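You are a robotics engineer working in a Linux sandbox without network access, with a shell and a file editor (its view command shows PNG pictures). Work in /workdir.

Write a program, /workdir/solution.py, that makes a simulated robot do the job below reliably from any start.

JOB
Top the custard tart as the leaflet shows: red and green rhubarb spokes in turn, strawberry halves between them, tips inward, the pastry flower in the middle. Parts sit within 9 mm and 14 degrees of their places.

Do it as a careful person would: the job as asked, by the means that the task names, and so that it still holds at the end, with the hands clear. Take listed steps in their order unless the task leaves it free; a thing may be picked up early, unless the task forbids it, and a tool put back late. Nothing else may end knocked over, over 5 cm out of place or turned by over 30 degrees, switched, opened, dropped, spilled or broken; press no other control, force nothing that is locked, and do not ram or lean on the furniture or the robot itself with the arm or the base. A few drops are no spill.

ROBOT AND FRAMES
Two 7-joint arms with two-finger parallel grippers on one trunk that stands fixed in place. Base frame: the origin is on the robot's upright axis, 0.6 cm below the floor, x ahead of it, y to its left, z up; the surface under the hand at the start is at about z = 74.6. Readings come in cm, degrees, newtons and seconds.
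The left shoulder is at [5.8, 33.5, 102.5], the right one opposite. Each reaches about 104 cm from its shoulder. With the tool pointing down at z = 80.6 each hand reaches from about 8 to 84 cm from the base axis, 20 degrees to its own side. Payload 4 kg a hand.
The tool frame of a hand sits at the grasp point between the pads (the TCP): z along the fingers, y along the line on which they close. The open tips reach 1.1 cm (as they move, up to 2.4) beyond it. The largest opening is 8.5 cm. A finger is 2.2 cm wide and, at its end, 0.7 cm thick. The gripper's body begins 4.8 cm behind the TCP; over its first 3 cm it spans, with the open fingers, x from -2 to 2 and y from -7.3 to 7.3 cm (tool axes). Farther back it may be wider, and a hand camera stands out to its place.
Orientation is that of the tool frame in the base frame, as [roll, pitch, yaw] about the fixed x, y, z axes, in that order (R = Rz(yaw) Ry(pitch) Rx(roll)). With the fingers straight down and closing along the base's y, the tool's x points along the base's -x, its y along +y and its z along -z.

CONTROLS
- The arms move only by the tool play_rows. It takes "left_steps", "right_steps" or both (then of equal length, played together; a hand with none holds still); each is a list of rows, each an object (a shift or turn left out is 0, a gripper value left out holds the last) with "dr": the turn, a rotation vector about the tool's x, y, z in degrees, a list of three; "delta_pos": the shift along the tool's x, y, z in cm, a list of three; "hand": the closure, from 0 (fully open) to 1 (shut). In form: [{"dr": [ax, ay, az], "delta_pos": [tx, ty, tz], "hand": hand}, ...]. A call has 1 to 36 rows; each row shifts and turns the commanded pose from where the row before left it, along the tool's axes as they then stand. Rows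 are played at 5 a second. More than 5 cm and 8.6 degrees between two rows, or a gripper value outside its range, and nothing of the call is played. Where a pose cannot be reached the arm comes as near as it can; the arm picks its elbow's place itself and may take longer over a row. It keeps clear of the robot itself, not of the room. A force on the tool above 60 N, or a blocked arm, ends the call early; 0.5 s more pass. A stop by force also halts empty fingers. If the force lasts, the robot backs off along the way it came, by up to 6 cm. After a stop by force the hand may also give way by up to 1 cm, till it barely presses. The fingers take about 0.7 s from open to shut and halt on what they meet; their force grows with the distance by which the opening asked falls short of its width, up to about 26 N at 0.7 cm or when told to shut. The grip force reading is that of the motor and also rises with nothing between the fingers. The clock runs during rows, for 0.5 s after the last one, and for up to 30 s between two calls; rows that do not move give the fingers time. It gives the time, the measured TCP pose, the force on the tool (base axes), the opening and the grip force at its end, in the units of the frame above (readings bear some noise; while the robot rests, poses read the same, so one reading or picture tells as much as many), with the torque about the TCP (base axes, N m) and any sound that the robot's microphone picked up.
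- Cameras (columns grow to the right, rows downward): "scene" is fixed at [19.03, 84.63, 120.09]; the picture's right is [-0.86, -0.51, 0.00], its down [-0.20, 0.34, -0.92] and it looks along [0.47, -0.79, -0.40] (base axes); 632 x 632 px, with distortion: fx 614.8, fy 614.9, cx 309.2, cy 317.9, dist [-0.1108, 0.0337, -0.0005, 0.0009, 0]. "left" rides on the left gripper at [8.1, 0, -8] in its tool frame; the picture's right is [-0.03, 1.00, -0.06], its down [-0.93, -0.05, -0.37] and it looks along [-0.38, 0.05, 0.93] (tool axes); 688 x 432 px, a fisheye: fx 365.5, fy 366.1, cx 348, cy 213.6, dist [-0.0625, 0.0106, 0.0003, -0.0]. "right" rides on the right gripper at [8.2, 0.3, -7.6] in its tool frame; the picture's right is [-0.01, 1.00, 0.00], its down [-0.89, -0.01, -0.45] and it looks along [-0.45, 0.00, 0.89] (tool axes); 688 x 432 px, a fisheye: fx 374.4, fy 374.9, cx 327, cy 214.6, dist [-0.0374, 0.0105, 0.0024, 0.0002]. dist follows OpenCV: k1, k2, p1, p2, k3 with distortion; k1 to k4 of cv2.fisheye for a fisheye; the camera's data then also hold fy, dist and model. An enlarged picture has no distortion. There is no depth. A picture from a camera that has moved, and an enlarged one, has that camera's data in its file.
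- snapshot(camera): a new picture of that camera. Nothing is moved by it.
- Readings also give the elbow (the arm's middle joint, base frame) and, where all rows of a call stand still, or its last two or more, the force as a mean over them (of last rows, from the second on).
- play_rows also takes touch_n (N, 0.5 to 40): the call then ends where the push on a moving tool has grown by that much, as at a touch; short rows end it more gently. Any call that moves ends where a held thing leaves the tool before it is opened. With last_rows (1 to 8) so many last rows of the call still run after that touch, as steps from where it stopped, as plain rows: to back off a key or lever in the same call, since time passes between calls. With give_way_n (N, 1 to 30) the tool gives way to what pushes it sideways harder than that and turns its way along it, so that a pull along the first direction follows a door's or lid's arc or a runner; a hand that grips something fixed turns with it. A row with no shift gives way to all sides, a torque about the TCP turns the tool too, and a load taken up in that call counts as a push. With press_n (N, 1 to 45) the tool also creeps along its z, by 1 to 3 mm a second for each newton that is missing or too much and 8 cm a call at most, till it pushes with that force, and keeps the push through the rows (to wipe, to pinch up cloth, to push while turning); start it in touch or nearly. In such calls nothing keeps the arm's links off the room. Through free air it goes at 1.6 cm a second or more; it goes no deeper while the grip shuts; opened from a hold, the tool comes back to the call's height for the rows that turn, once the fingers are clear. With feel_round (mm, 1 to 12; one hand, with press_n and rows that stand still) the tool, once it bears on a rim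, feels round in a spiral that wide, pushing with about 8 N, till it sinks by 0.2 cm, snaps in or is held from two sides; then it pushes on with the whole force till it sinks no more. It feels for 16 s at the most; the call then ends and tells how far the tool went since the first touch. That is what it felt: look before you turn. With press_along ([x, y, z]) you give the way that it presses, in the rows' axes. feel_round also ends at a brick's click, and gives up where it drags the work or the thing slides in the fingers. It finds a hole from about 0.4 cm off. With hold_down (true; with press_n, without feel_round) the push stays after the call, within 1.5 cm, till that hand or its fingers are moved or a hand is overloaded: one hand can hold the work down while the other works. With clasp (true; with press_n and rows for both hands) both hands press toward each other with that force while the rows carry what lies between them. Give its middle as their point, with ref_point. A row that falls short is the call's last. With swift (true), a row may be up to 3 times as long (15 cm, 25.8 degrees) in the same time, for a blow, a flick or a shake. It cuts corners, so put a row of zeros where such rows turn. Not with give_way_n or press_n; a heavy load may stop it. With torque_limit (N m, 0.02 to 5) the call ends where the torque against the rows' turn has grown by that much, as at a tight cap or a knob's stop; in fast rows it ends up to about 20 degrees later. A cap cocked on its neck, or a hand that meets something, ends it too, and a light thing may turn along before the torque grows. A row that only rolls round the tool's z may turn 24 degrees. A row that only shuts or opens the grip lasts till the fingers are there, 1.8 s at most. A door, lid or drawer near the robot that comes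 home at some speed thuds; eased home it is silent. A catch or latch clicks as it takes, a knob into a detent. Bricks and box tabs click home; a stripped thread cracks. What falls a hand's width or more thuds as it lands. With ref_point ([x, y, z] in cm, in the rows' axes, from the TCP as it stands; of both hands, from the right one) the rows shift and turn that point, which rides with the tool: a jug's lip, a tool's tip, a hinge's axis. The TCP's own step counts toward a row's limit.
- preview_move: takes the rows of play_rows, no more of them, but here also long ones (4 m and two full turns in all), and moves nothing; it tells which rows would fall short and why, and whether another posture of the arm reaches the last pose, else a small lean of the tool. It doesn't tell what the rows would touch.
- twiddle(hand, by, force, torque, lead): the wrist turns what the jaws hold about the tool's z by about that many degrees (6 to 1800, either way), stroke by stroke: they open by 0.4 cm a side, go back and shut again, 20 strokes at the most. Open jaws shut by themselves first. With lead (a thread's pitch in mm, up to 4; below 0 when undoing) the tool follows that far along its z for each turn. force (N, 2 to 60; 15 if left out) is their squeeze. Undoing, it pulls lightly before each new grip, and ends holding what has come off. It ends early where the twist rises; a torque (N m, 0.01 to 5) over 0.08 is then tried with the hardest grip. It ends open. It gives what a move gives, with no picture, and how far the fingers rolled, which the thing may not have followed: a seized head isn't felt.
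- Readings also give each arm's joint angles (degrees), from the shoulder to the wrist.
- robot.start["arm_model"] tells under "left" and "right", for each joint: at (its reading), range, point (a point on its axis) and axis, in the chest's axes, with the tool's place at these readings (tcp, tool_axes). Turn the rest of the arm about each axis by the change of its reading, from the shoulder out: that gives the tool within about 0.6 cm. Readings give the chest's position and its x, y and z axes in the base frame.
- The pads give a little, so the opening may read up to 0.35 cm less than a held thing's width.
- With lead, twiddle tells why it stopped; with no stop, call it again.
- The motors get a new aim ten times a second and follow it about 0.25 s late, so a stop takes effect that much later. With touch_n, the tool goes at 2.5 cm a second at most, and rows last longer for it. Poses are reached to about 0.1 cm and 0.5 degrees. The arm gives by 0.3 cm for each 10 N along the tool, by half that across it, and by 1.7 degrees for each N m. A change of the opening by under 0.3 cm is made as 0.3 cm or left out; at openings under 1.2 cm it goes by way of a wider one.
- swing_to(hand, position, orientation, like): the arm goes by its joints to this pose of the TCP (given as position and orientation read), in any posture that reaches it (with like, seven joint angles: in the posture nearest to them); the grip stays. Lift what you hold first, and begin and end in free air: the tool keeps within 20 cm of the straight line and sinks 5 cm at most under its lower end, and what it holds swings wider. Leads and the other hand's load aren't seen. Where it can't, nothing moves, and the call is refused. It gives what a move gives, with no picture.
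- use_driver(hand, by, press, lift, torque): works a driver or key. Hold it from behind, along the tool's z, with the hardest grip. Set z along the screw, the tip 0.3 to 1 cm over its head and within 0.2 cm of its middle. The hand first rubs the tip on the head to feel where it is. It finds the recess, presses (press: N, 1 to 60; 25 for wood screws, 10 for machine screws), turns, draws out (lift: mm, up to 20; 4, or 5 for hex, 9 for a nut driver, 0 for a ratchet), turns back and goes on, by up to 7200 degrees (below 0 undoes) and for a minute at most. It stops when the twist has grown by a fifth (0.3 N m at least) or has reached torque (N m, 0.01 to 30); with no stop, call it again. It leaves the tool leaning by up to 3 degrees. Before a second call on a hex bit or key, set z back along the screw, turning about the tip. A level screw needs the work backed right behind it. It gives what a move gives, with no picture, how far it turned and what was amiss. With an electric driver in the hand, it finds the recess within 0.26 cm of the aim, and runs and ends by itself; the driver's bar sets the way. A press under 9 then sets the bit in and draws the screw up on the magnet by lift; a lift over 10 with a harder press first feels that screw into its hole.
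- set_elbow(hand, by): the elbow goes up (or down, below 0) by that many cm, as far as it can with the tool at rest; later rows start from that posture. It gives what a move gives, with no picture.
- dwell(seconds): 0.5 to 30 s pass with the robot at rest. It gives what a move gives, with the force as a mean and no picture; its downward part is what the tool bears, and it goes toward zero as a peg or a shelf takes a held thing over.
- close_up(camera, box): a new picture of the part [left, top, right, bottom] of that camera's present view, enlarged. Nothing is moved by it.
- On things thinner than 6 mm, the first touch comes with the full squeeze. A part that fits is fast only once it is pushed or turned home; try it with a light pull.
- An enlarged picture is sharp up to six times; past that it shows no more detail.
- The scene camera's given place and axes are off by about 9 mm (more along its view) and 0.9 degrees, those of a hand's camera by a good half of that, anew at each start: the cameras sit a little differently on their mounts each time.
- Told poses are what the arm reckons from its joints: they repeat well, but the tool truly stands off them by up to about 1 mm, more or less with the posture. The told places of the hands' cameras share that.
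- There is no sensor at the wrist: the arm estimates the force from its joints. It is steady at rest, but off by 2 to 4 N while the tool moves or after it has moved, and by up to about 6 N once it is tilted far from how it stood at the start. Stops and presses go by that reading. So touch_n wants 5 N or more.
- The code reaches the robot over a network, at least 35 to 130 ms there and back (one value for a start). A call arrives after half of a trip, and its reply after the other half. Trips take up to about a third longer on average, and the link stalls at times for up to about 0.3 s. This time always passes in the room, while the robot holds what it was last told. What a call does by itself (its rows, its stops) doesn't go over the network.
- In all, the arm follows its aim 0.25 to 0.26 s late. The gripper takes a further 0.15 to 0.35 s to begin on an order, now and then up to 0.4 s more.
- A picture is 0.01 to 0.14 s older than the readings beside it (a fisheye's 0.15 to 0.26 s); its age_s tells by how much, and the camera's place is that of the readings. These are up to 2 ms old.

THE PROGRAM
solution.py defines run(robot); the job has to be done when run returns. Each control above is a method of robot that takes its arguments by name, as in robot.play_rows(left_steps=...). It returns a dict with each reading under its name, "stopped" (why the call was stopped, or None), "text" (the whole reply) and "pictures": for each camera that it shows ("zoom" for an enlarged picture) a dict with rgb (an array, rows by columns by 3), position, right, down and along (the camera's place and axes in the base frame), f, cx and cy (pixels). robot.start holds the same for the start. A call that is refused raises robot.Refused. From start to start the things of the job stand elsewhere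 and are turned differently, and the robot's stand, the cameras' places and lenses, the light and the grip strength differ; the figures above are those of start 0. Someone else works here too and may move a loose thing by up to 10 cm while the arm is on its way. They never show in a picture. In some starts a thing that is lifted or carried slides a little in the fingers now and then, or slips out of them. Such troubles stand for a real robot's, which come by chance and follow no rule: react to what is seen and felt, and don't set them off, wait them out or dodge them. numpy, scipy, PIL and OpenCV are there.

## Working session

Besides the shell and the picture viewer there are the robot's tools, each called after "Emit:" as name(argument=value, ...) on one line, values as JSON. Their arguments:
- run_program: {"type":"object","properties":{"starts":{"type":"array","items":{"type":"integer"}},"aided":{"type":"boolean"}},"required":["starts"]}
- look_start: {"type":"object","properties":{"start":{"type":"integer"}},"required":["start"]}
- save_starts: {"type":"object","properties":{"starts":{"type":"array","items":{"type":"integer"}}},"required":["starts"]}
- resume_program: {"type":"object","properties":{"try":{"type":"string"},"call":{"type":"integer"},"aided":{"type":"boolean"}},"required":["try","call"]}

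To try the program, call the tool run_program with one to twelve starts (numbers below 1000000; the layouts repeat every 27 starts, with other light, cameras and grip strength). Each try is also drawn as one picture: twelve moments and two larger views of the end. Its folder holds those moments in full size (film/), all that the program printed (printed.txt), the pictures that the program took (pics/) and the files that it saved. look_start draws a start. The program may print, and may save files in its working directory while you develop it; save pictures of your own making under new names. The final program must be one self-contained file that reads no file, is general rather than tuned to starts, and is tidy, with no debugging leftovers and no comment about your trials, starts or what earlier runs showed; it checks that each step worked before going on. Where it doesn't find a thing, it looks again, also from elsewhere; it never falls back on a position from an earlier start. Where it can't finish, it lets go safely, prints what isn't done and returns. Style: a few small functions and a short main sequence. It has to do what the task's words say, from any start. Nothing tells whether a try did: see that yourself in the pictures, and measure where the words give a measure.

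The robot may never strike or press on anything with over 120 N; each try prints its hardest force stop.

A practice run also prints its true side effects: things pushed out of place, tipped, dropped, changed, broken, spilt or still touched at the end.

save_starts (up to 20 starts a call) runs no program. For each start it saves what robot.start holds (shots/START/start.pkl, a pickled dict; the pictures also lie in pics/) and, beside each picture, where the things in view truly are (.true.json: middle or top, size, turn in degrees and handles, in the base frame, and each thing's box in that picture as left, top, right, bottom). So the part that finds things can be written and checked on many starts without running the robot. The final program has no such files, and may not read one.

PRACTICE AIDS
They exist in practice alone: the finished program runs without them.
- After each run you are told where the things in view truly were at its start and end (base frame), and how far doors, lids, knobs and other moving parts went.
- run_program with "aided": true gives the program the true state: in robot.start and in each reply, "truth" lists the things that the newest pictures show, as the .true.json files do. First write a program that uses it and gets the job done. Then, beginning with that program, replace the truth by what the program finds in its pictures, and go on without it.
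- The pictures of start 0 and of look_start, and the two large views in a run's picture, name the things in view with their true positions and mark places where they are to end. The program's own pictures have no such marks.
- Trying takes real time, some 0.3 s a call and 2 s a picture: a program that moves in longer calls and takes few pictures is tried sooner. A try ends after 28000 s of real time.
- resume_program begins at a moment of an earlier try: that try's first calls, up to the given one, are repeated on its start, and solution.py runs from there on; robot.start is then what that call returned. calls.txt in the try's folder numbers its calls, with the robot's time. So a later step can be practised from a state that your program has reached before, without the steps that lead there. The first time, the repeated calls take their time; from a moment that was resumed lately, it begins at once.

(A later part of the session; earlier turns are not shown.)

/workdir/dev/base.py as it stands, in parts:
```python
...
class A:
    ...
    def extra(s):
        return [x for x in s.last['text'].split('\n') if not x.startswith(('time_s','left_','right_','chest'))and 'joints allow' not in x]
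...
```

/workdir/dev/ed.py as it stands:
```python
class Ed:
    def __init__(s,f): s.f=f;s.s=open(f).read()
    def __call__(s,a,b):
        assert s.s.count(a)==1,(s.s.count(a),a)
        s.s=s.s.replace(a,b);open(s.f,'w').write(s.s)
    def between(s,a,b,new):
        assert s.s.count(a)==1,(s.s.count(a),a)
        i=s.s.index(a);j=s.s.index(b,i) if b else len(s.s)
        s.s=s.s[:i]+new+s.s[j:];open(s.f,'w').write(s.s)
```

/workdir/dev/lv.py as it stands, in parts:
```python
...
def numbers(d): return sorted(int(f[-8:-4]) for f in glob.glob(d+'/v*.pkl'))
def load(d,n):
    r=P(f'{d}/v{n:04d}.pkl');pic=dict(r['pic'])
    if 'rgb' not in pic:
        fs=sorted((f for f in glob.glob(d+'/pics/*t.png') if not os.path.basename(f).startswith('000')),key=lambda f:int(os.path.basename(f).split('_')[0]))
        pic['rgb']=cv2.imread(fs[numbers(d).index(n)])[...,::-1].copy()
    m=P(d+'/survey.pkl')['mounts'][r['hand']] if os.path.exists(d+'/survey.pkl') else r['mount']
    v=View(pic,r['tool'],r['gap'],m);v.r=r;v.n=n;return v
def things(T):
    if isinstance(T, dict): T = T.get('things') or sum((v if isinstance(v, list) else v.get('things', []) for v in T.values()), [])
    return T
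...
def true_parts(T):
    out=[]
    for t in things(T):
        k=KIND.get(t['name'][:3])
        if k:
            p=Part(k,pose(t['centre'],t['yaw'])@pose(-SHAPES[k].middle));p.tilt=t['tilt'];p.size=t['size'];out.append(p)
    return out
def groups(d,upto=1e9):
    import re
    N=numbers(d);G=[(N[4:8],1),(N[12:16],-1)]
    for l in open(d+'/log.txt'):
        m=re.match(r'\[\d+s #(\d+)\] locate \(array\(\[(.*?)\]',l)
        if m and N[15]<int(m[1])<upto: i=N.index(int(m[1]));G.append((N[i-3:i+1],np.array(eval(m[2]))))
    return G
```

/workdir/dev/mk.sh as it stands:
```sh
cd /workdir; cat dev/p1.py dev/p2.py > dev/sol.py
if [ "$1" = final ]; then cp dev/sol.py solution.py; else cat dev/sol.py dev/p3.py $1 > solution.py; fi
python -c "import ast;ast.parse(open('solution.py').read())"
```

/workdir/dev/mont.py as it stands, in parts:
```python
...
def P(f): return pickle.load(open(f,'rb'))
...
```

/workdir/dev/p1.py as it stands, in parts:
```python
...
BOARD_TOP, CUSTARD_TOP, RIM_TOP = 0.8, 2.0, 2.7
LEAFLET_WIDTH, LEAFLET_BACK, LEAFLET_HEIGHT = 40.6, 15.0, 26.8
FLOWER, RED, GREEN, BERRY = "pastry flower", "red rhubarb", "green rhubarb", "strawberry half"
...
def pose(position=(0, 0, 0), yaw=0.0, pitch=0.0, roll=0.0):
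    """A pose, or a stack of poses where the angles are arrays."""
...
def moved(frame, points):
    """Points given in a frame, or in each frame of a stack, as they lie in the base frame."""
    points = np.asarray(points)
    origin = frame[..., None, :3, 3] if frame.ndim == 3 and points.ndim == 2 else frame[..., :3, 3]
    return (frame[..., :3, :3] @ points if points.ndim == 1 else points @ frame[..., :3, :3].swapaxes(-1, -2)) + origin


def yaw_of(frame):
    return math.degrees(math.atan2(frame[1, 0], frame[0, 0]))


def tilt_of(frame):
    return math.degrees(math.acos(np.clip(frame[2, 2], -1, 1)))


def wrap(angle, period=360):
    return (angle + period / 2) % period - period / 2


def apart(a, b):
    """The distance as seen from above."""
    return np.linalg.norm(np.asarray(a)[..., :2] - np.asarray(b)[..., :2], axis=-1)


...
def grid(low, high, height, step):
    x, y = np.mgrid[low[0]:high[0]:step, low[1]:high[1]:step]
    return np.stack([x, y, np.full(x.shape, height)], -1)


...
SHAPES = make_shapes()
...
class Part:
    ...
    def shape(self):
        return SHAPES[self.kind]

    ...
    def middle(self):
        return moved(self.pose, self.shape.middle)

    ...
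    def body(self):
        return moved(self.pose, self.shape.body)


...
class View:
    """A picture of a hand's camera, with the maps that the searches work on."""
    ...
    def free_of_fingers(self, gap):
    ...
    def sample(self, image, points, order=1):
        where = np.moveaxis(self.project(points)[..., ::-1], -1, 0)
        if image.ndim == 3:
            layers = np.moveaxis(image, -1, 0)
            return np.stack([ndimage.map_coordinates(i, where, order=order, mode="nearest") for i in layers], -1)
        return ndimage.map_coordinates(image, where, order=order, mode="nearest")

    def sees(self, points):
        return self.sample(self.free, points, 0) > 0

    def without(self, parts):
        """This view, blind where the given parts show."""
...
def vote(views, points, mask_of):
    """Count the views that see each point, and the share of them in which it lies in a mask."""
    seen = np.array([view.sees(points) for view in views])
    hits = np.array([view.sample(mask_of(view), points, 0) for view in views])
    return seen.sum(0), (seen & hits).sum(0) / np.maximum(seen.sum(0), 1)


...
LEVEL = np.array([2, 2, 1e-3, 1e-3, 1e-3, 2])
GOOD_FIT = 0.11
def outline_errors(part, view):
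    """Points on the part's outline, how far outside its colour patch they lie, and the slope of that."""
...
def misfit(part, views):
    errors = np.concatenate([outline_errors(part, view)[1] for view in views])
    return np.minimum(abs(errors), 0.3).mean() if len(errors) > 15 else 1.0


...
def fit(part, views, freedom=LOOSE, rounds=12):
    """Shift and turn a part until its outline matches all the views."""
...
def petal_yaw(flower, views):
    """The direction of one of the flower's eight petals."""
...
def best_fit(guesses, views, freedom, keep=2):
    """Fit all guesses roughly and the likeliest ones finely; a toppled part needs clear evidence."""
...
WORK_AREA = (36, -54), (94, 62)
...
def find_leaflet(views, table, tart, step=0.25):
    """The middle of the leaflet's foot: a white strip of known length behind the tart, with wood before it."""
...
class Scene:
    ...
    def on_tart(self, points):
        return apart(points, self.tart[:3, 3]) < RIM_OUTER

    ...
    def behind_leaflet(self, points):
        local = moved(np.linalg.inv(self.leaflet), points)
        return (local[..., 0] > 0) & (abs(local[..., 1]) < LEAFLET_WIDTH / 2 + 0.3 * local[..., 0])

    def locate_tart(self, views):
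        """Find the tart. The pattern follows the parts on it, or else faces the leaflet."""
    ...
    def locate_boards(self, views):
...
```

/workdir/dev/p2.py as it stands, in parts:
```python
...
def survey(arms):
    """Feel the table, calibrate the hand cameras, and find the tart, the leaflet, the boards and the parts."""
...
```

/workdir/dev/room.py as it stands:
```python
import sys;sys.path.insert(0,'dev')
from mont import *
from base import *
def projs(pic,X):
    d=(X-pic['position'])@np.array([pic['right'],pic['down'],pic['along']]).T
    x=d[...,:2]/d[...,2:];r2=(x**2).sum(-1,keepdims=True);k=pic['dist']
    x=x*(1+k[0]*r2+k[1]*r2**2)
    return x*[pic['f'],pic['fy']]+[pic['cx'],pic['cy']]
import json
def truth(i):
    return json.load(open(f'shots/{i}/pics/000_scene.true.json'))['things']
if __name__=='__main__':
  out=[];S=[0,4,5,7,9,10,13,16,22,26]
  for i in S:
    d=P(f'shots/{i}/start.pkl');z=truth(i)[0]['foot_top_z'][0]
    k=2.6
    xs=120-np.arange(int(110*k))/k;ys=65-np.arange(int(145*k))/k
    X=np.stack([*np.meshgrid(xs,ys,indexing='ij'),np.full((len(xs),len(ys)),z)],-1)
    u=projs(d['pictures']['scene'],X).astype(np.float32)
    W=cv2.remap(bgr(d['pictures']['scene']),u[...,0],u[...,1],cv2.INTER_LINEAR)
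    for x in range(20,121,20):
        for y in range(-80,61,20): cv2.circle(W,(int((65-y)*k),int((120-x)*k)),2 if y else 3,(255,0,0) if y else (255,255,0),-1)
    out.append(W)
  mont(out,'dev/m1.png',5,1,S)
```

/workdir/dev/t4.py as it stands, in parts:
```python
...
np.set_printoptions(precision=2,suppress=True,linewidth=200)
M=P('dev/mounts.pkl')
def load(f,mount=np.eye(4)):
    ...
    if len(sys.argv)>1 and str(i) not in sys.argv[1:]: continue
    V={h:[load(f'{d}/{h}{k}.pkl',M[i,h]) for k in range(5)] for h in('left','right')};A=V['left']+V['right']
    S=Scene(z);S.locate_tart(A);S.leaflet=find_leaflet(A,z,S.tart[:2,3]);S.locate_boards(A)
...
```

```bash
cd /workdir && export OMP_NUM_THREADS=1 && python - <<'EOF'
import sys;sys.path.insert(0,'dev')
from ed import Ed
e=Ed('dev/p1.py')
e('''        self.grey = cv2.blur(red - blue, (3, 3)) < 0.16
        self.free = self.free_of_fingers(gap)
''','''        self.free = self.free_of_fingers(gap)
        warmth = cv2.blur(red - blue, (3, 3))
        self.grey = warmth < np.percentile(warmth[self.free > 0], 62) - 0.3
''')
e('GOOD_FIT = 0.11\n','SURE_FIT, GOOD_FIT, POOR_FIT = 0.05, 0.13, 0.19      # mean misfits of an outline\n')
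e('''    points = points[view.sees(points)]
''','''    seen = view.sees(points)
    points = points[seen & (seen.sum() > 0.3 * len(points))]
''')
e.between('def misfit(','def robust_weights','''def misfit(part, views):
    """The mean error of the outline; of several views the worst is left out, for glare may spoil it."""
    errors = [outline_errors(part, view)[1] for view in views]
    means = sorted(np.minimum(abs(error), 0.3).mean() for error in errors if len(error))
    return np.mean(means[:max(2, len(means) - 1)]) if len(means) >= min(2, len(views)) else 1.0


''')
e.between('def best_fit(','# ---------------------------------------------------------------- finding the tart','''def best_fit(guesses, views):
    """Fit all guesses roughly and the likeliest ones finely, each at its own height and tilt."""
    rough = sorted((fit(guess, views, LEVEL, 5) for guess in guesses), key=lambda part: misfit(part, views))
    return min((fit(part, views, LEVEL) for part in rough[:3]), key=lambda part: misfit(part, views))


def resting(kind, spot, levels, yaws, rests):
    return [Part(kind, pose([*spot[:2], z], yaw) @ rest) for z in levels for yaw in yaws for rest in rests]


''')
e('''        part.pose[:3, 3] += pivot
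    return part
''','''        part.pose[:3, 3] += pivot
    return part
''')
e.between('    def locate_boards(',None,'''    def locate_boards(self, views):
        area = grid(*WORK_AREA, self.table + BOARD_TOP, 0.2)
        seen, share = vote(views, area, lambda view: view.grey)
        grey = (seen > 1) & (share > 0.55) & ~self.on_tart(area) & ~self.behind_leaflet(area + [1, 0, 0])
        labels, count = ndimage.label(ndimage.binary_opening(grey, iterations=8))
        patches = [area[labels == label + 1][:, :2].astype(np.float32) for label in range(count)]
        self.boards = [cv2.boxPoints(cv2.minAreaRect(patch)) for patch in patches if len(patch) > 5000]

    def depth_on_board(self, spot):
        """How far a spot lies inside a board's edge; below zero outside it."""
        return max((cv2.pointPolygonTest(board, tuple(spot[:2]), True) for board in self.boards), default=0)

    def levels_at(self, spot, doubt):
        """The heights of the surfaces on which a part may rest whose middle is within doubt of this spot."""
        if self.on_tart(spot):
            return [self.table + CUSTARD_TOP]
        depth = self.depth_on_board(spot)
        return [self.table] * (depth < doubt - 0.7) + [self.table + BOARD_TOP] * (depth > -doubt)

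    def explanations(self, colour, spot, views):
        """Parts that may make a colour patch, lying flat, leaning or toppled, each with the odds against it."""
        first = best_fit([part for kind, shape in SHAPES.items() if shape.colour == colour for part in resting(
            kind, spot, [np.mean(self.levels_at(spot, 2))], range(0, shape.symmetry, 45), shape.rests[:1])], views)
        kind, spot, yaw, rests = first.kind, first.middle, yaw_of(first.pose), first.shape.rests
        levels = self.levels_at(spot, 0.5)
        yaws = yaw + np.arange(0, 360, 60 if kind == BERRY else 360)
        flat = best_fit(resting(kind, spot, levels, yaws, rests[:1]), views)
        at_edge = -3 < self.depth_on_board(spot) < 0.3 and not self.on_tart(spot)
        found = [(1, flat), (1.05 if at_edge else 1.8, fit(first, views))]
        return found + [(1.4, best_fit(resting(kind, spot, levels, yaws, rests[1:]), views))] if rests[1:] else found

    def confirm(self, part, views):
        """Correct a part's pose by new views, or forget the part if they do not show it so."""
        self.parts.remove(part)
        views = [view.without(self.parts) for view in views]
        found = fit(part, views, LEVEL)
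        if misfit(found, views) > POOR_FIT or apart(found.middle, part.middle) > 1:
            return False
        rivals = self.explanations(part.shape.colour, found.middle, views) if misfit(found, views) > SURE_FIT else []
        if likeliest([(0.7, found), *rivals], views) is not found:
            return False
        part.pose = found.pose
        self.parts.append(part)
        return True

    def locate_parts(self, views, spot, reach=22):
        """Check the known parts around a spot, and add those that are new."""
        for part in [part for part in self.parts if apart(part.middle, spot) < reach - 2]:
            self.confirm(part, views)
        area = grid(spot - reach, spot + reach, self.table + BOARD_TOP + 0.5, 0.2)
        area[self.on_tart(area), 2] = self.table + CUSTARD_TOP + 0.8
        for colour in ("red", "green"):
            unexplained = [view.without(self.parts) for view in views]
            seen, share = vote(unexplained, area, lambda view: view.edges[colour] < 1)
            patches = (seen > 1) & (share > 0.7) & ~self.behind_leaflet(area) & (apart(area, spot) < reach)
            while (depth := ndimage.distance_transform_edt(patches)).max() > 1.5:
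                peak = area[np.unravel_index((ndimage.uniform_filter(depth, 3) * patches).argmax(), depth.shape)]
                patches &= apart(area, peak) > 1.2
                part = likeliest(self.explanations(colour, peak, unexplained), unexplained)
                if misfit(part, unexplained) < GOOD_FIT and not any(overlap(part, other) for other in self.parts):
                    self.parts.append(part)
                    unexplained = [view.without([part]) for view in unexplained]
                    patches[patches] = cKDTree(part.body[:, :2]).query(area[patches][:, :2])[0] > 0.6
''')
e('''def resting(kind''','''def likeliest(explanations, views):
    part = min(explanations, key=lambda pair: pair[0] * (misfit(pair[1], views) + 0.015))[1]
    if part.kind == FLOWER:
        part.pose = part.pose @ pose(yaw=wrap(petal_yaw(part, views) - yaw_of(part.pose), 45))
    return part


def overlap(a, b):
    """Whether two parts would have to be inside each other."""
    return any((moved(np.linalg.inv(p.pose), q.body) @ p.shape.faces[:, :3].T + p.shape.faces[:, 3]).max(1).min() < -0.45
               for p, q in ((a, b), (b, a))) if apart(a.middle, b.middle) < 6 else False


def resting(kind''')
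e('''        self.middle = (''','''        self.faces = ConvexHull(self.body).equations
        self.middle = (''')
e("    boards: np.ndarray = None                           # points on their tops","    boards: list = None                                 # the corners of each")
e=Ed('dev/p2.py')
e('''    return np.vstack([scene.boards, moved''','''    shares = grid((0, 0), (1.001, 1.001), 1, 1 / 60).reshape(-1, 3)
    tops = [shares @ [[*b - a, 0], [*d - a, 0], [*a, scene.table + BOARD_TOP]] for a, b, _, d in scene.boards]
    return np.vstack([*tops, moved''')
EOF
sh dev/mk.sh; cat > dev/t8.py <<'EOF'
import sys;sys.path.insert(0,'dev')
from lv import *
from room import truth
from multiprocessing import Pool
M=P('dev/mounts.pkl')
def load6(f,mount):
    p=P(f);T=np.eye(4);T[:3,3],T[:3,:3]=p['tool'];return View(p,T,p['gap'],mount)
def judge(S,V,T,spot,reach,known=()):
    o=[];E=[];extra=[]
    for p in S.parts:
        t=min(T,key=lambda t:apart(p.middle,t.middle));e=p.middle-t.middle;W=[v.without([q for q in S.parts if q is not p]) for v in V]
        if apart(e,[0,0])>1.5: extra.append(p.kind[0]+('' if tilt_of(p.pose)<5 else '!'));continue
        if t.kind==BERRY and min(t.size[:2])<2.7: continue
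        ye=wrap(yaw_of(p.pose)-yaw_of(t.pose),p.shape.symmetry)
        if t.tilt>4 or tilt_of(p.pose)>5 or t.kind!=p.kind or abs(ye)>8 or abs(e).max()>.3:
            ex=S.explanations(p.shape.colour,p.middle,W)
            o.append(f"{t.kind[0]}{p.kind[0]} T{t.tilt}/{tilt_of(p.pose):.0f} y{ye:.0f} e{abs(e).max():.1f} d{S.depth_on_board(p.middle):.1f} "+'/'.join('%.0f'%(1000*misfit(q,W)) for _,q in ex))
    miss=[t.kind[0] for t in T if apart(t.middle,spot)<reach-2 and min([apart(t.middle,p.middle) for p in S.parts]+[9])>1.5 and not(t.kind==BERRY and min(t.size[:2])<2.7)]
    return f"{len(S.parts)}+{''.join(extra)}"+(f" MISS{miss}" if miss else '')+(f' {o}' if o else '')
def job(d):
    i=int(d.split('start')[1]);out=[]
    if '006' in d:
        T0=truth(i);z=T0[0]['foot_top_z'][0];A=[load6(f'{d}/{h}{k}.pkl',M[i,h]) for h in('left','right') for k in range(5)];G=[(A[:4],1,T0),(A[5:9],-1,T0)]
    else:
        z=P(d+'/survey.pkl')['table'];A=[load(d,n) for n in numbers(d)[:16]];G=[]
        for ns,sp in groups(d,650):
            V=[load(d,n) for n in ns];T={tuple(t['centre']):t for v in V for t in things(v.r['truth'])};G.append((V,sp,list(T.values())))
    S=Scene(z);S.locate_tart(A if '006' in d else A[:4]+A[8:12]);S.leaflet=find_leaflet(A,z,S.tart[:2,3]);S.locate_boards(A)
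    for V,sp,T in G:
        reach=26 if np.isscalar(sp) else 22
        if np.isscalar(sp): sp=S.tart[:2,3]+[0,26*sp]
        S.parts=[];S.locate_parts(V,sp,reach);S.locate_parts(V,sp,reach);out.append(judge(S,V,true_parts(T),sp,reach))
    return f"{i} {[tuple(sorted(round(float(x),1) for x in cv2.minAreaRect(b)[1])) for b in S.boards]} "+' | '.join(out)
if __name__=='__main__':
    for r in Pool(2).imap(job,sorted(sum((glob.glob(f'runs/{a}*') for a in sys.argv[1:]),[]))): print(r.replace("'",''),flush=True)
EOF
time python dev/t8.py 006 008
```

```text
1 [(20.2, 24.9), (20.1, 24.8)] 8+ | 9+sp [ss T0/9 y2 e0.1 d-0.0 32/24/155]
10 [(20.5, 25.4), (20.2, 25.2)] 8+ [ss T0/11 y5 e0.1 d-0.0 37/25/135, rr T12/9 y-1 e0.1 d-1.6 99/55/79] | 9+sp [ss T0/6 y2 e0.1 d0.2 38/24/181]
13 [(20.2, 25.0), (19.9, 24.7)] 9+s! [rs T0/20 y-168 e1.2 d-2.0 121/69/142, gg T0/7 y0 e0.1 d-3.0 65/61/104] | 9+sp
2 [(20.0, 25.0), (20.1, 25.0)] 8+ [rr T10/8 y0 e0.1 d-2.1 99/54/87, gg T28/24 y2 e0.1 d-1.5 144/107/113] | 9+s!p [ss T0/10 y3 e0.1 d-2.2 41/34/145]
22 [(20.1, 24.9), (15.6, 20.0)] 8+ [rr T14/10 y-0 e0.2 d-0.8 129/49/112, rr T35/0 y-1 e0.4 d-11.0 91/58/77, gg T0/8 y-0 e0.1 d-0.6 133/38/83] | 9+s!p
23 [(19.9, 24.8), (19.9, 24.8)] 8+ [gg T9/7 y0 e0.1 d-2.1 76/58/85] | 9+sp [ss T34/28 y2 e0.1 d-0.5 85/19/149]
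24 [(20.0, 24.9), (20.3, 25.1)] 8+ | 9+s!p
26 [(20.4, 25.1), (20.2, 25.3)] 8+ [rr T35/9 y1 e0.1 d-1.3 133/66/83] | 9+sp [ss T24/19 y-8 e0.2 d-0.8 105/33/97]
3 [(20.1, 24.8), (20.2, 25.0)] 8+ [rr T13/11 y0 e0.1 d-1.2 145/46/92] | 9+sp [ss T20/15 y1 e0.1 d-0.8 143/23/128]
4 [(20.0, 25.0), (20.0, 25.1)] 8+ [rr T12/11 y0 e0.1 d-1.1 88/40/97, gg T97/97 y0 e0.1 d-4.5 128/89/53] | 9+sp
7 [(20.0, 25.1), (20.5, 24.6)] 8+ | 9+sp [ss T0/9 y10 e0.2 d-1.7 67/53/149]
9 [(19.9, 24.8), (20.1, 24.9)] 8+ | 9+sp
0 [(20.0, 20.3), (20.3, 25.0)] 8+ [rr T0/10 y0 e0.1 d-1.4 53/42/69] | 9+sp | 9+sp [ss T0/31 y-153 e0.2 d-3.1 139/105/103] | 11+s | 14+sp [ss T0/0 y-166 e0.6 d-11.5 41/41/97, ss T0/180 y2 e0.8 d-3.1 142/95/75] | 7+s [ss T0/180 y2 e0.8 d-3.1 157/91/81] | 17+sp [ss T0/180 y-1 e0.8 d-3.0 127/81/56] | 17+sp [ss T0/180 y3 e0.8 d-3.0 122/83/73] | 15+sp [gg T119/0 y0 e0.1 d-4.3 57/48/98] | 16+sp
13 [(20.6, 24.9), (19.9, 24.8)] 8+ | 9+sp | 12+p | 13+p [ss T0/0 y-178 e0.9 d-16.1 58/46/141] | 10+p MISS[s] [ss T0/10 y1 e0.2 d0.3 48/33/157] | 9+s [ss T0/0 y-147 e0.4 d4.2 121/113/158, ss T0/0 y17 e0.2 d-5.6 130/77/161] | 10+p MISS[s] [ss T0/0 y9 e0.1 d3.9 78/51/120] | 10+p MISS[s] [ss T0/17 y-3 e0.2 d3.9 78/30/152] | 7+ [ss T0/0 y-146 e0.4 d4.1 109/105/173, ss T0/0 y17 e0.2 d-5.6 130/70/167] | 10+p MISS[s] | 7+ [ss T0/0 y-147 e0.4 d4.2 121/115/149, ss T0/0 y15 e0.2 d-5.6 127/84/153] | 16+sp [ss T0/0 y151 e0.5 d-5.4 107/61/144] | 10+p MISS[s] [ss T0/18 y-3 e0.2 d3.9 75/29/158] | 12+sp [ss T0/0 y-148 e0.4 d4.2 124/106/146, ss T0/0 y-151 e0.3 d-5.6 118/108/139] | 10+p MISS[s] [ss T0/18 y-3 e0.1 d3.9 75/30/157]
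2 [(21.7, 24.9), (20.0, 25.0)] 8+ [rr T10/8 y0 e0.1 d-0.8 97/48/80, rr T0/9 y-1 e0.1 d-1.9 61/48/85, gg T28/18 y2 e0.1 d-0.0 96/82/112] | 9+s!p [ss T0/6 y4 e0.1 d0.2 29/27/139, ss T0/11 y6 e0.0 d-2.0 50/55/117] | 14+p [ss T0/14 y-1 e0.2 d0.2 57/24/113] | 9+s! | 9+s! [ss T0/12 y4 e0.2 d0.1 43/30/99] | 15+p [ss T0/0 y-170 e0.8 d-9.6 53/51/130] | 15+p | 15+p | 15+p | 15+p [ss T0/0 y-174 e0.9 d-9.6 44/43/138] | 15+p | 15+p | 15+p [ss T0/0 y-174 e0.9 d-9.6 60/63/139]
22 [(19.8, 25.0)] 8+ [rr T35/0 y-0 e0.4 d-36.7 94/57/73, rr T14/12 y-0 e0.1 d-47.9 125/44/90, rr T0/5 y0 e0.1 d-36.0 159/39/62, gg T0/180 y-0 e0.8 d-42.2 132/40/53] | 9+sp | 10+p [gg T0/7 y0 e0.1 d-37.8 123/46/94, gg T0/180 y-0 e0.8 d-28.7 143/62/75] | 7+s | 5+s! | 9+s! [ss T0/5 y1 e0.1 d-2.2 33/24/143] | 4+ [ss T0/9 y2 e0.1 d-2.3 34/26/137] | 10+p [ss T0/0 y174 e0.9 d4.2 41/30/120, ss T0/6 y3 e0.2 d2.2 49/20/112, gg T0/7 y1 e0.1 d-28.7 170/42/79] | 15+sp [ss T0/15 y-1 e0.1 d-2.1 31/25/158] | 3+s | 16+sp | 15+p | 16+sp | 14+sp [ss T1/0 y156 e0.3 d2.1 108/118/159]
26 [(14.4, 24.1), (20.1, 25.1), (20.2, 25.4)] 8+ [rr T35/22 y0 e0.1 d-1.4 108/61/71] | 9+sp [ss T24/19 y-5 e0.2 d-0.9 117/32/102] | 8+p [rr T35/15 y1 e0.1 d-1.4 103/60/68] | 10+s [ss T24/10 y134 e0.4 d-0.8 84/65/112] | 6+s [ss T24/17 y-4 e0.2 d-0.9 108/31/98] | 13+p | 4+s [ss T24/18 y-5 e0.2 d-0.9 110/35/105] | 4+s [ss T24/18 y-4 e0.2 d-0.9 103/34/103] | 4+s [ss T24/18 y-4 e0.2 d-0.9 111/37/107] | 9+ps | 9+ps | 9+sp | 9+ps
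4 [(13.0, 26.8), (20.1, 24.9), (20.1, 25.3)] 8+ [rr T12/11 y-0 e0.1 d-1.2 130/39/90, gg T97/97 y0 e0.2 d-4.5 91/66/47] | 9+sp | 8+p [ss T0/6 y2 e0.2 d-1.6 41/54/102, gg T97/97 y-0 e0.1 d-4.5 77/64/43] | 10+s [ss T0/8 y-1 e0.1 d-1.6 35/23/151, ss T1/0 y158 e0.4 d8.1 114/129/161] | 10+s | 7+s MISS[s] | 14+sp MISS[s, s] | 10+s MISS[s] [ss T0/5 y1 e0.1 d-1.4 34/27/163, ss T1/0 y-148 e0.5 d2.4 121/95/172] | 5+ [ss T1/0 y-137 e0.3 d2.3 97/76/133, sp T4/0 y-12 e0.8 d2.6 124/107, ss T1/0 y-151 e0.4 d8.1 115/119/157] | 2+ [ss T1/46 y-7 e0.4 d7.7 130/61/171] | 10+s MISS[s] [ss T1/0 y-151 e0.5 d2.4 125/94/163] | 9+s MISS[s] [ss T1/0 y156 e0.4 d2.2 126/133/157] | 2+ MISS[s] [ss T0/5 y2 e0.2 d-1.7 40/26/146, ss T1/0 y166 e0.6 d1.9 128/69/129]
real	3m20.813s
user	6m24.287s
sys	0m3.071s
```

```bash
cd /workdir && export OMP_NUM_THREADS=1 && python - <<'EOF'
import sys;sys.path.insert(0,'dev')
from ed import Ed
e=Ed('dev/p1.py')
e('''        warmth = cv2.blur(red - blue, (3, 3))
        self.grey = warmth < np.percentile(warmth[self.free > 0], 62) - 0.3
''','''        self.greyness = np.maximum(np.percentile((red - blue)[self.free > 0], 75) - (red - blue), 0)
''')
e('LEAFLET_WIDTH, LEAFLET_BACK,','BOARD_SIZE = np.array([25, 20])\nLEAFLET_WIDTH, LEAFLET_BACK,')
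e('finding the tart and the leaflet','finding the tart, the leaflet and the boards')
e.between('def find_leaflet(',"# ---------------------------------------------------------------- a camera's mount",'''def greyness(views, area):
    """How much greyer than the table the views show each point of a grid."""
    seen = np.array([view.sees(area) for view in views])
    return (seen * [view.sample(view.greyness, area) for view in views]).sum(0) / np.maximum(seen.sum(0), 1)


def best_match(views, middle, low, high, yaws, score_of, step=0.2):
    """The pose at which a pattern of greyness scores best, between low and high from a middle."""
    corner = middle - 62
    whole, best = greyness(views, grid(corner, middle + 62, middle[2], step)), (-np.inf, None)
    for yaw in yaws:
        area = moved(pose(middle + [*np.add(low, high) / 2, 0], yaw), grid((-36, -36), (36, 36), 0, step))
        score = score_of(ndimage.map_coordinates(whole, np.moveaxis(area - corner, -1, 0)[:2] / step, order=1), step)
        score[~(((area - middle)[..., :2] > low) & ((area - middle)[..., :2] < high)).all(-1)] = -np.inf
        if score.max() > best[0]:
            best = score.max(), pose(area[np.unravel_index(score.argmax(), score.shape)], yaw)
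    return best[1]


def rises(grey, axis):
    return np.tanh(ndimage.gaussian_filter1d(grey, 1.2, axis, order=1) / 0.08)


def find_leaflet(views, tart_foot):
    """The middle of the leaflet's foot: a white edge of known length behind the tart."""
    def score(grey, step):
        edge, length = rises(grey, 0), round(LEAFLET_WIDTH / step)
        return 2 * ndimage.uniform_filter1d(edge, length, 1) - ndimage.uniform_filter1d(edge, length + 30, 1)

    return best_match(views, tart_foot, (9, -13), (32, 13), range(-20, 21), score)


def find_board(views, level, side):
    """The middle of the grey board on one side of the tart."""
    def score(grey, step):
        cells, total = (BOARD_SIZE / step).astype(int), 0
        for axis in (0, 1):
            edge = ndimage.uniform_filter1d(rises(grey, axis), cells[1 - axis], 1 - axis)
            total += np.roll(edge, cells[axis] // 2, axis) - np.roll(edge, -(cells[axis] // 2), axis)
        return total

    return best_match(views, level, (-16, 28 * side - 12), (16, 28 * side + 12), np.arange(-90, 90, 1.5), score)


''')
e('''    means = sorted(np.minimum(abs(error), 0.3).mean() for error in errors if len(error))''','''    means = sorted(abs(np.clip(error, -0.5, 0.3)).mean() for error in errors if len(error))''')
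e.between('    def locate_boards(','    def levels_at','''    def locate_fixtures(self, views):
        foot = self.tart[:3, 3] - [0, 0, CUSTARD_TOP]
        self.leaflet = find_leaflet(views, foot)
        self.boards = [find_board(views, foot + [0, 0, BOARD_TOP], side) for side in (1, -1)]

    def depth_on_board(self, spot):
        """How far a spot lies inside a board's edge; below zero outside it."""
        return max((BOARD_SIZE / 2 - abs(moved(np.linalg.inv(board), spot)[:2])).min() for board in self.boards)

''')
e("    boards: list = None                                 # the corners of each","    boards: list = None")
e.between('    def explanations(','    def confirm','''    def explanations(self, colour, spots, views):
        """Parts that may make a colour patch, lying flat, leaning or toppled, each with the odds against it."""
        first = best_fit([Part(kind, pose([*spot[:2], np.mean(self.levels_at(spot, 2))], yaw))
                          for kind, shape in SHAPES.items() if shape.colour == colour
                          for spot in spots for yaw in range(0, shape.symmetry, 45)], views)
        shape, spot, leaning = first.shape, first.middle, fit(first, views)
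        frames = [pose([*spot[:2], z], yaw_of(first.pose) + turn) for z in self.levels_at(spot, 0.5)
                  for turn in range(0, 360, 60 if first.kind == BERRY else 360)]
        steep = math.sin(math.radians(tilt_of(leaning.pose))) * np.ptp(shape.body[:, 0]) > 0.8 * BOARD_TOP
        return [(1.1 if steep and -3 < self.depth_on_board(spot) < 0.3 else 1.6, leaning)] + [
            (odds, best_fit([Part(first.kind, frame @ rest) for frame in frames for rest in rests], views))
            for odds, rests in ((1, shape.rests[:1]), (1.4, shape.rests[1:])) if rests]

''')
e('self.explanations(part.shape.colour, found.middle, views)','self.explanations(part.shape.colour, [found.middle], views)')
e('''                patches &= apart(area, peak) > 1.2
                part = likeliest(self.explanations(colour, peak, unexplained), unexplained)''','''                spots = [peak, area[patches & (apart(area, peak) < 4)].mean(0)]
                patches &= apart(area, peak) > 1.2
                part = likeliest(self.explanations(colour, spots, unexplained), unexplained)''')
e=Ed('dev/p2.py')
e.between('    shares = grid(','    return np.vstack([*tops','''    tops = [moved(board, grid(-BOARD_SIZE / 2, BOARD_SIZE / 2 + 0.1, 0, 1 / 3).reshape(-1, 3)) for board in scene.boards]
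''')
e('''        scene.leaflet, scene.parts = find_leaflet(over_tart + beside, scene.table, scene.tart[:2, 3]), []
        scene.locate_boards(over_tart + beside)
''','''        scene.locate_fixtures(over_tart + beside)
        scene.parts = []
''')
e=Ed('dev/t8.py')
e("S.leaflet=find_leaflet(A,z,S.tart[:2,3]);S.locate_boards(A)","S.locate_fixtures(A)")
e("p.middle,W)","[p.middle],W)")
e("{[tuple(sorted(round(float(x),1) for x in cv2.minAreaRect(b)[1])) for b in S.boards]}","{' '.join(str((b-S.tart)[:2,3].round(1))+str(round(yaw_of(b))) for b in [S.leaflet]+S.boards)}")
e("groups(d,650)","groups(d,650 if '008' not in d else int([l for l in open(d+'/log.txt') if 'True 2.8' in l][0].split('#')[1].split(']')[0]))")
EOF
sh dev/mk.sh; time python dev/t8.py 006 008
```

```text
multiprocessing.pool.RemoteTraceback: 
"""
Traceback (most recent call last):
  File "/workdir/dev/t8.py", line 32, in job
    S.parts=[];S.locate_parts(V,sp,reach);S.locate_parts(V,sp,reach);out.append(judge(S,V,true_parts(T),sp,reach))
               ~~~~~~~~~~~~~~^^^^^^^^^^^^
  File "/workdir/dev/sol.py", line 606, in locate_parts
    part = likeliest(self.explanations(colour, spots, unexplained), unexplained)
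                     ~~~~~~~~~~~~~~~~~^^^^^^^^^^^^^^^^^^^^^^^^^^^^
  File "/workdir/dev/sol.py", line 567, in explanations
    first = best_fit([Part(kind, pose([*spot[:2], np.mean(self.levels_at(spot, 2))], yaw))
                                                          ~~~~~~~~~~~~~~^^^^^^^^^
  File "/workdir/dev/sol.py", line 563, in levels_at
    return [self.table] * (depth < doubt - 0.7) + [self.table + BOARD_TOP] * (depth > -doubt)
           ~~~~~~~~~~~~~^~~~~~~~~~~~~~~~~~~~~~~
TypeError: can't multiply sequence by non-int of type 'numpy.bool'
"""

The above exception was the direct cause of the following exception:

Traceback (most recent call last):
  File "/workdir/dev/t8.py", line 35, in <module>
    for r in Pool(2).imap(job,sorted(sum((glob.glob(f'runs/{a}*') for a in sys.argv[1:]),[]))): print(r.replace("'",''),flush=True)
             ~~~~~~~~~~~~^^^^^^^^^^^^^^^^^^^^^^^^^^^^^^^^^^^^^^^^^^^^^^^^^^^^^^^^^^^^^^^^^^^^^
TypeError: can't multiply sequence by non-int of type 'numpy.bool'

real	0m7.766s
user	0m14.513s
sys	0m0.556s
```

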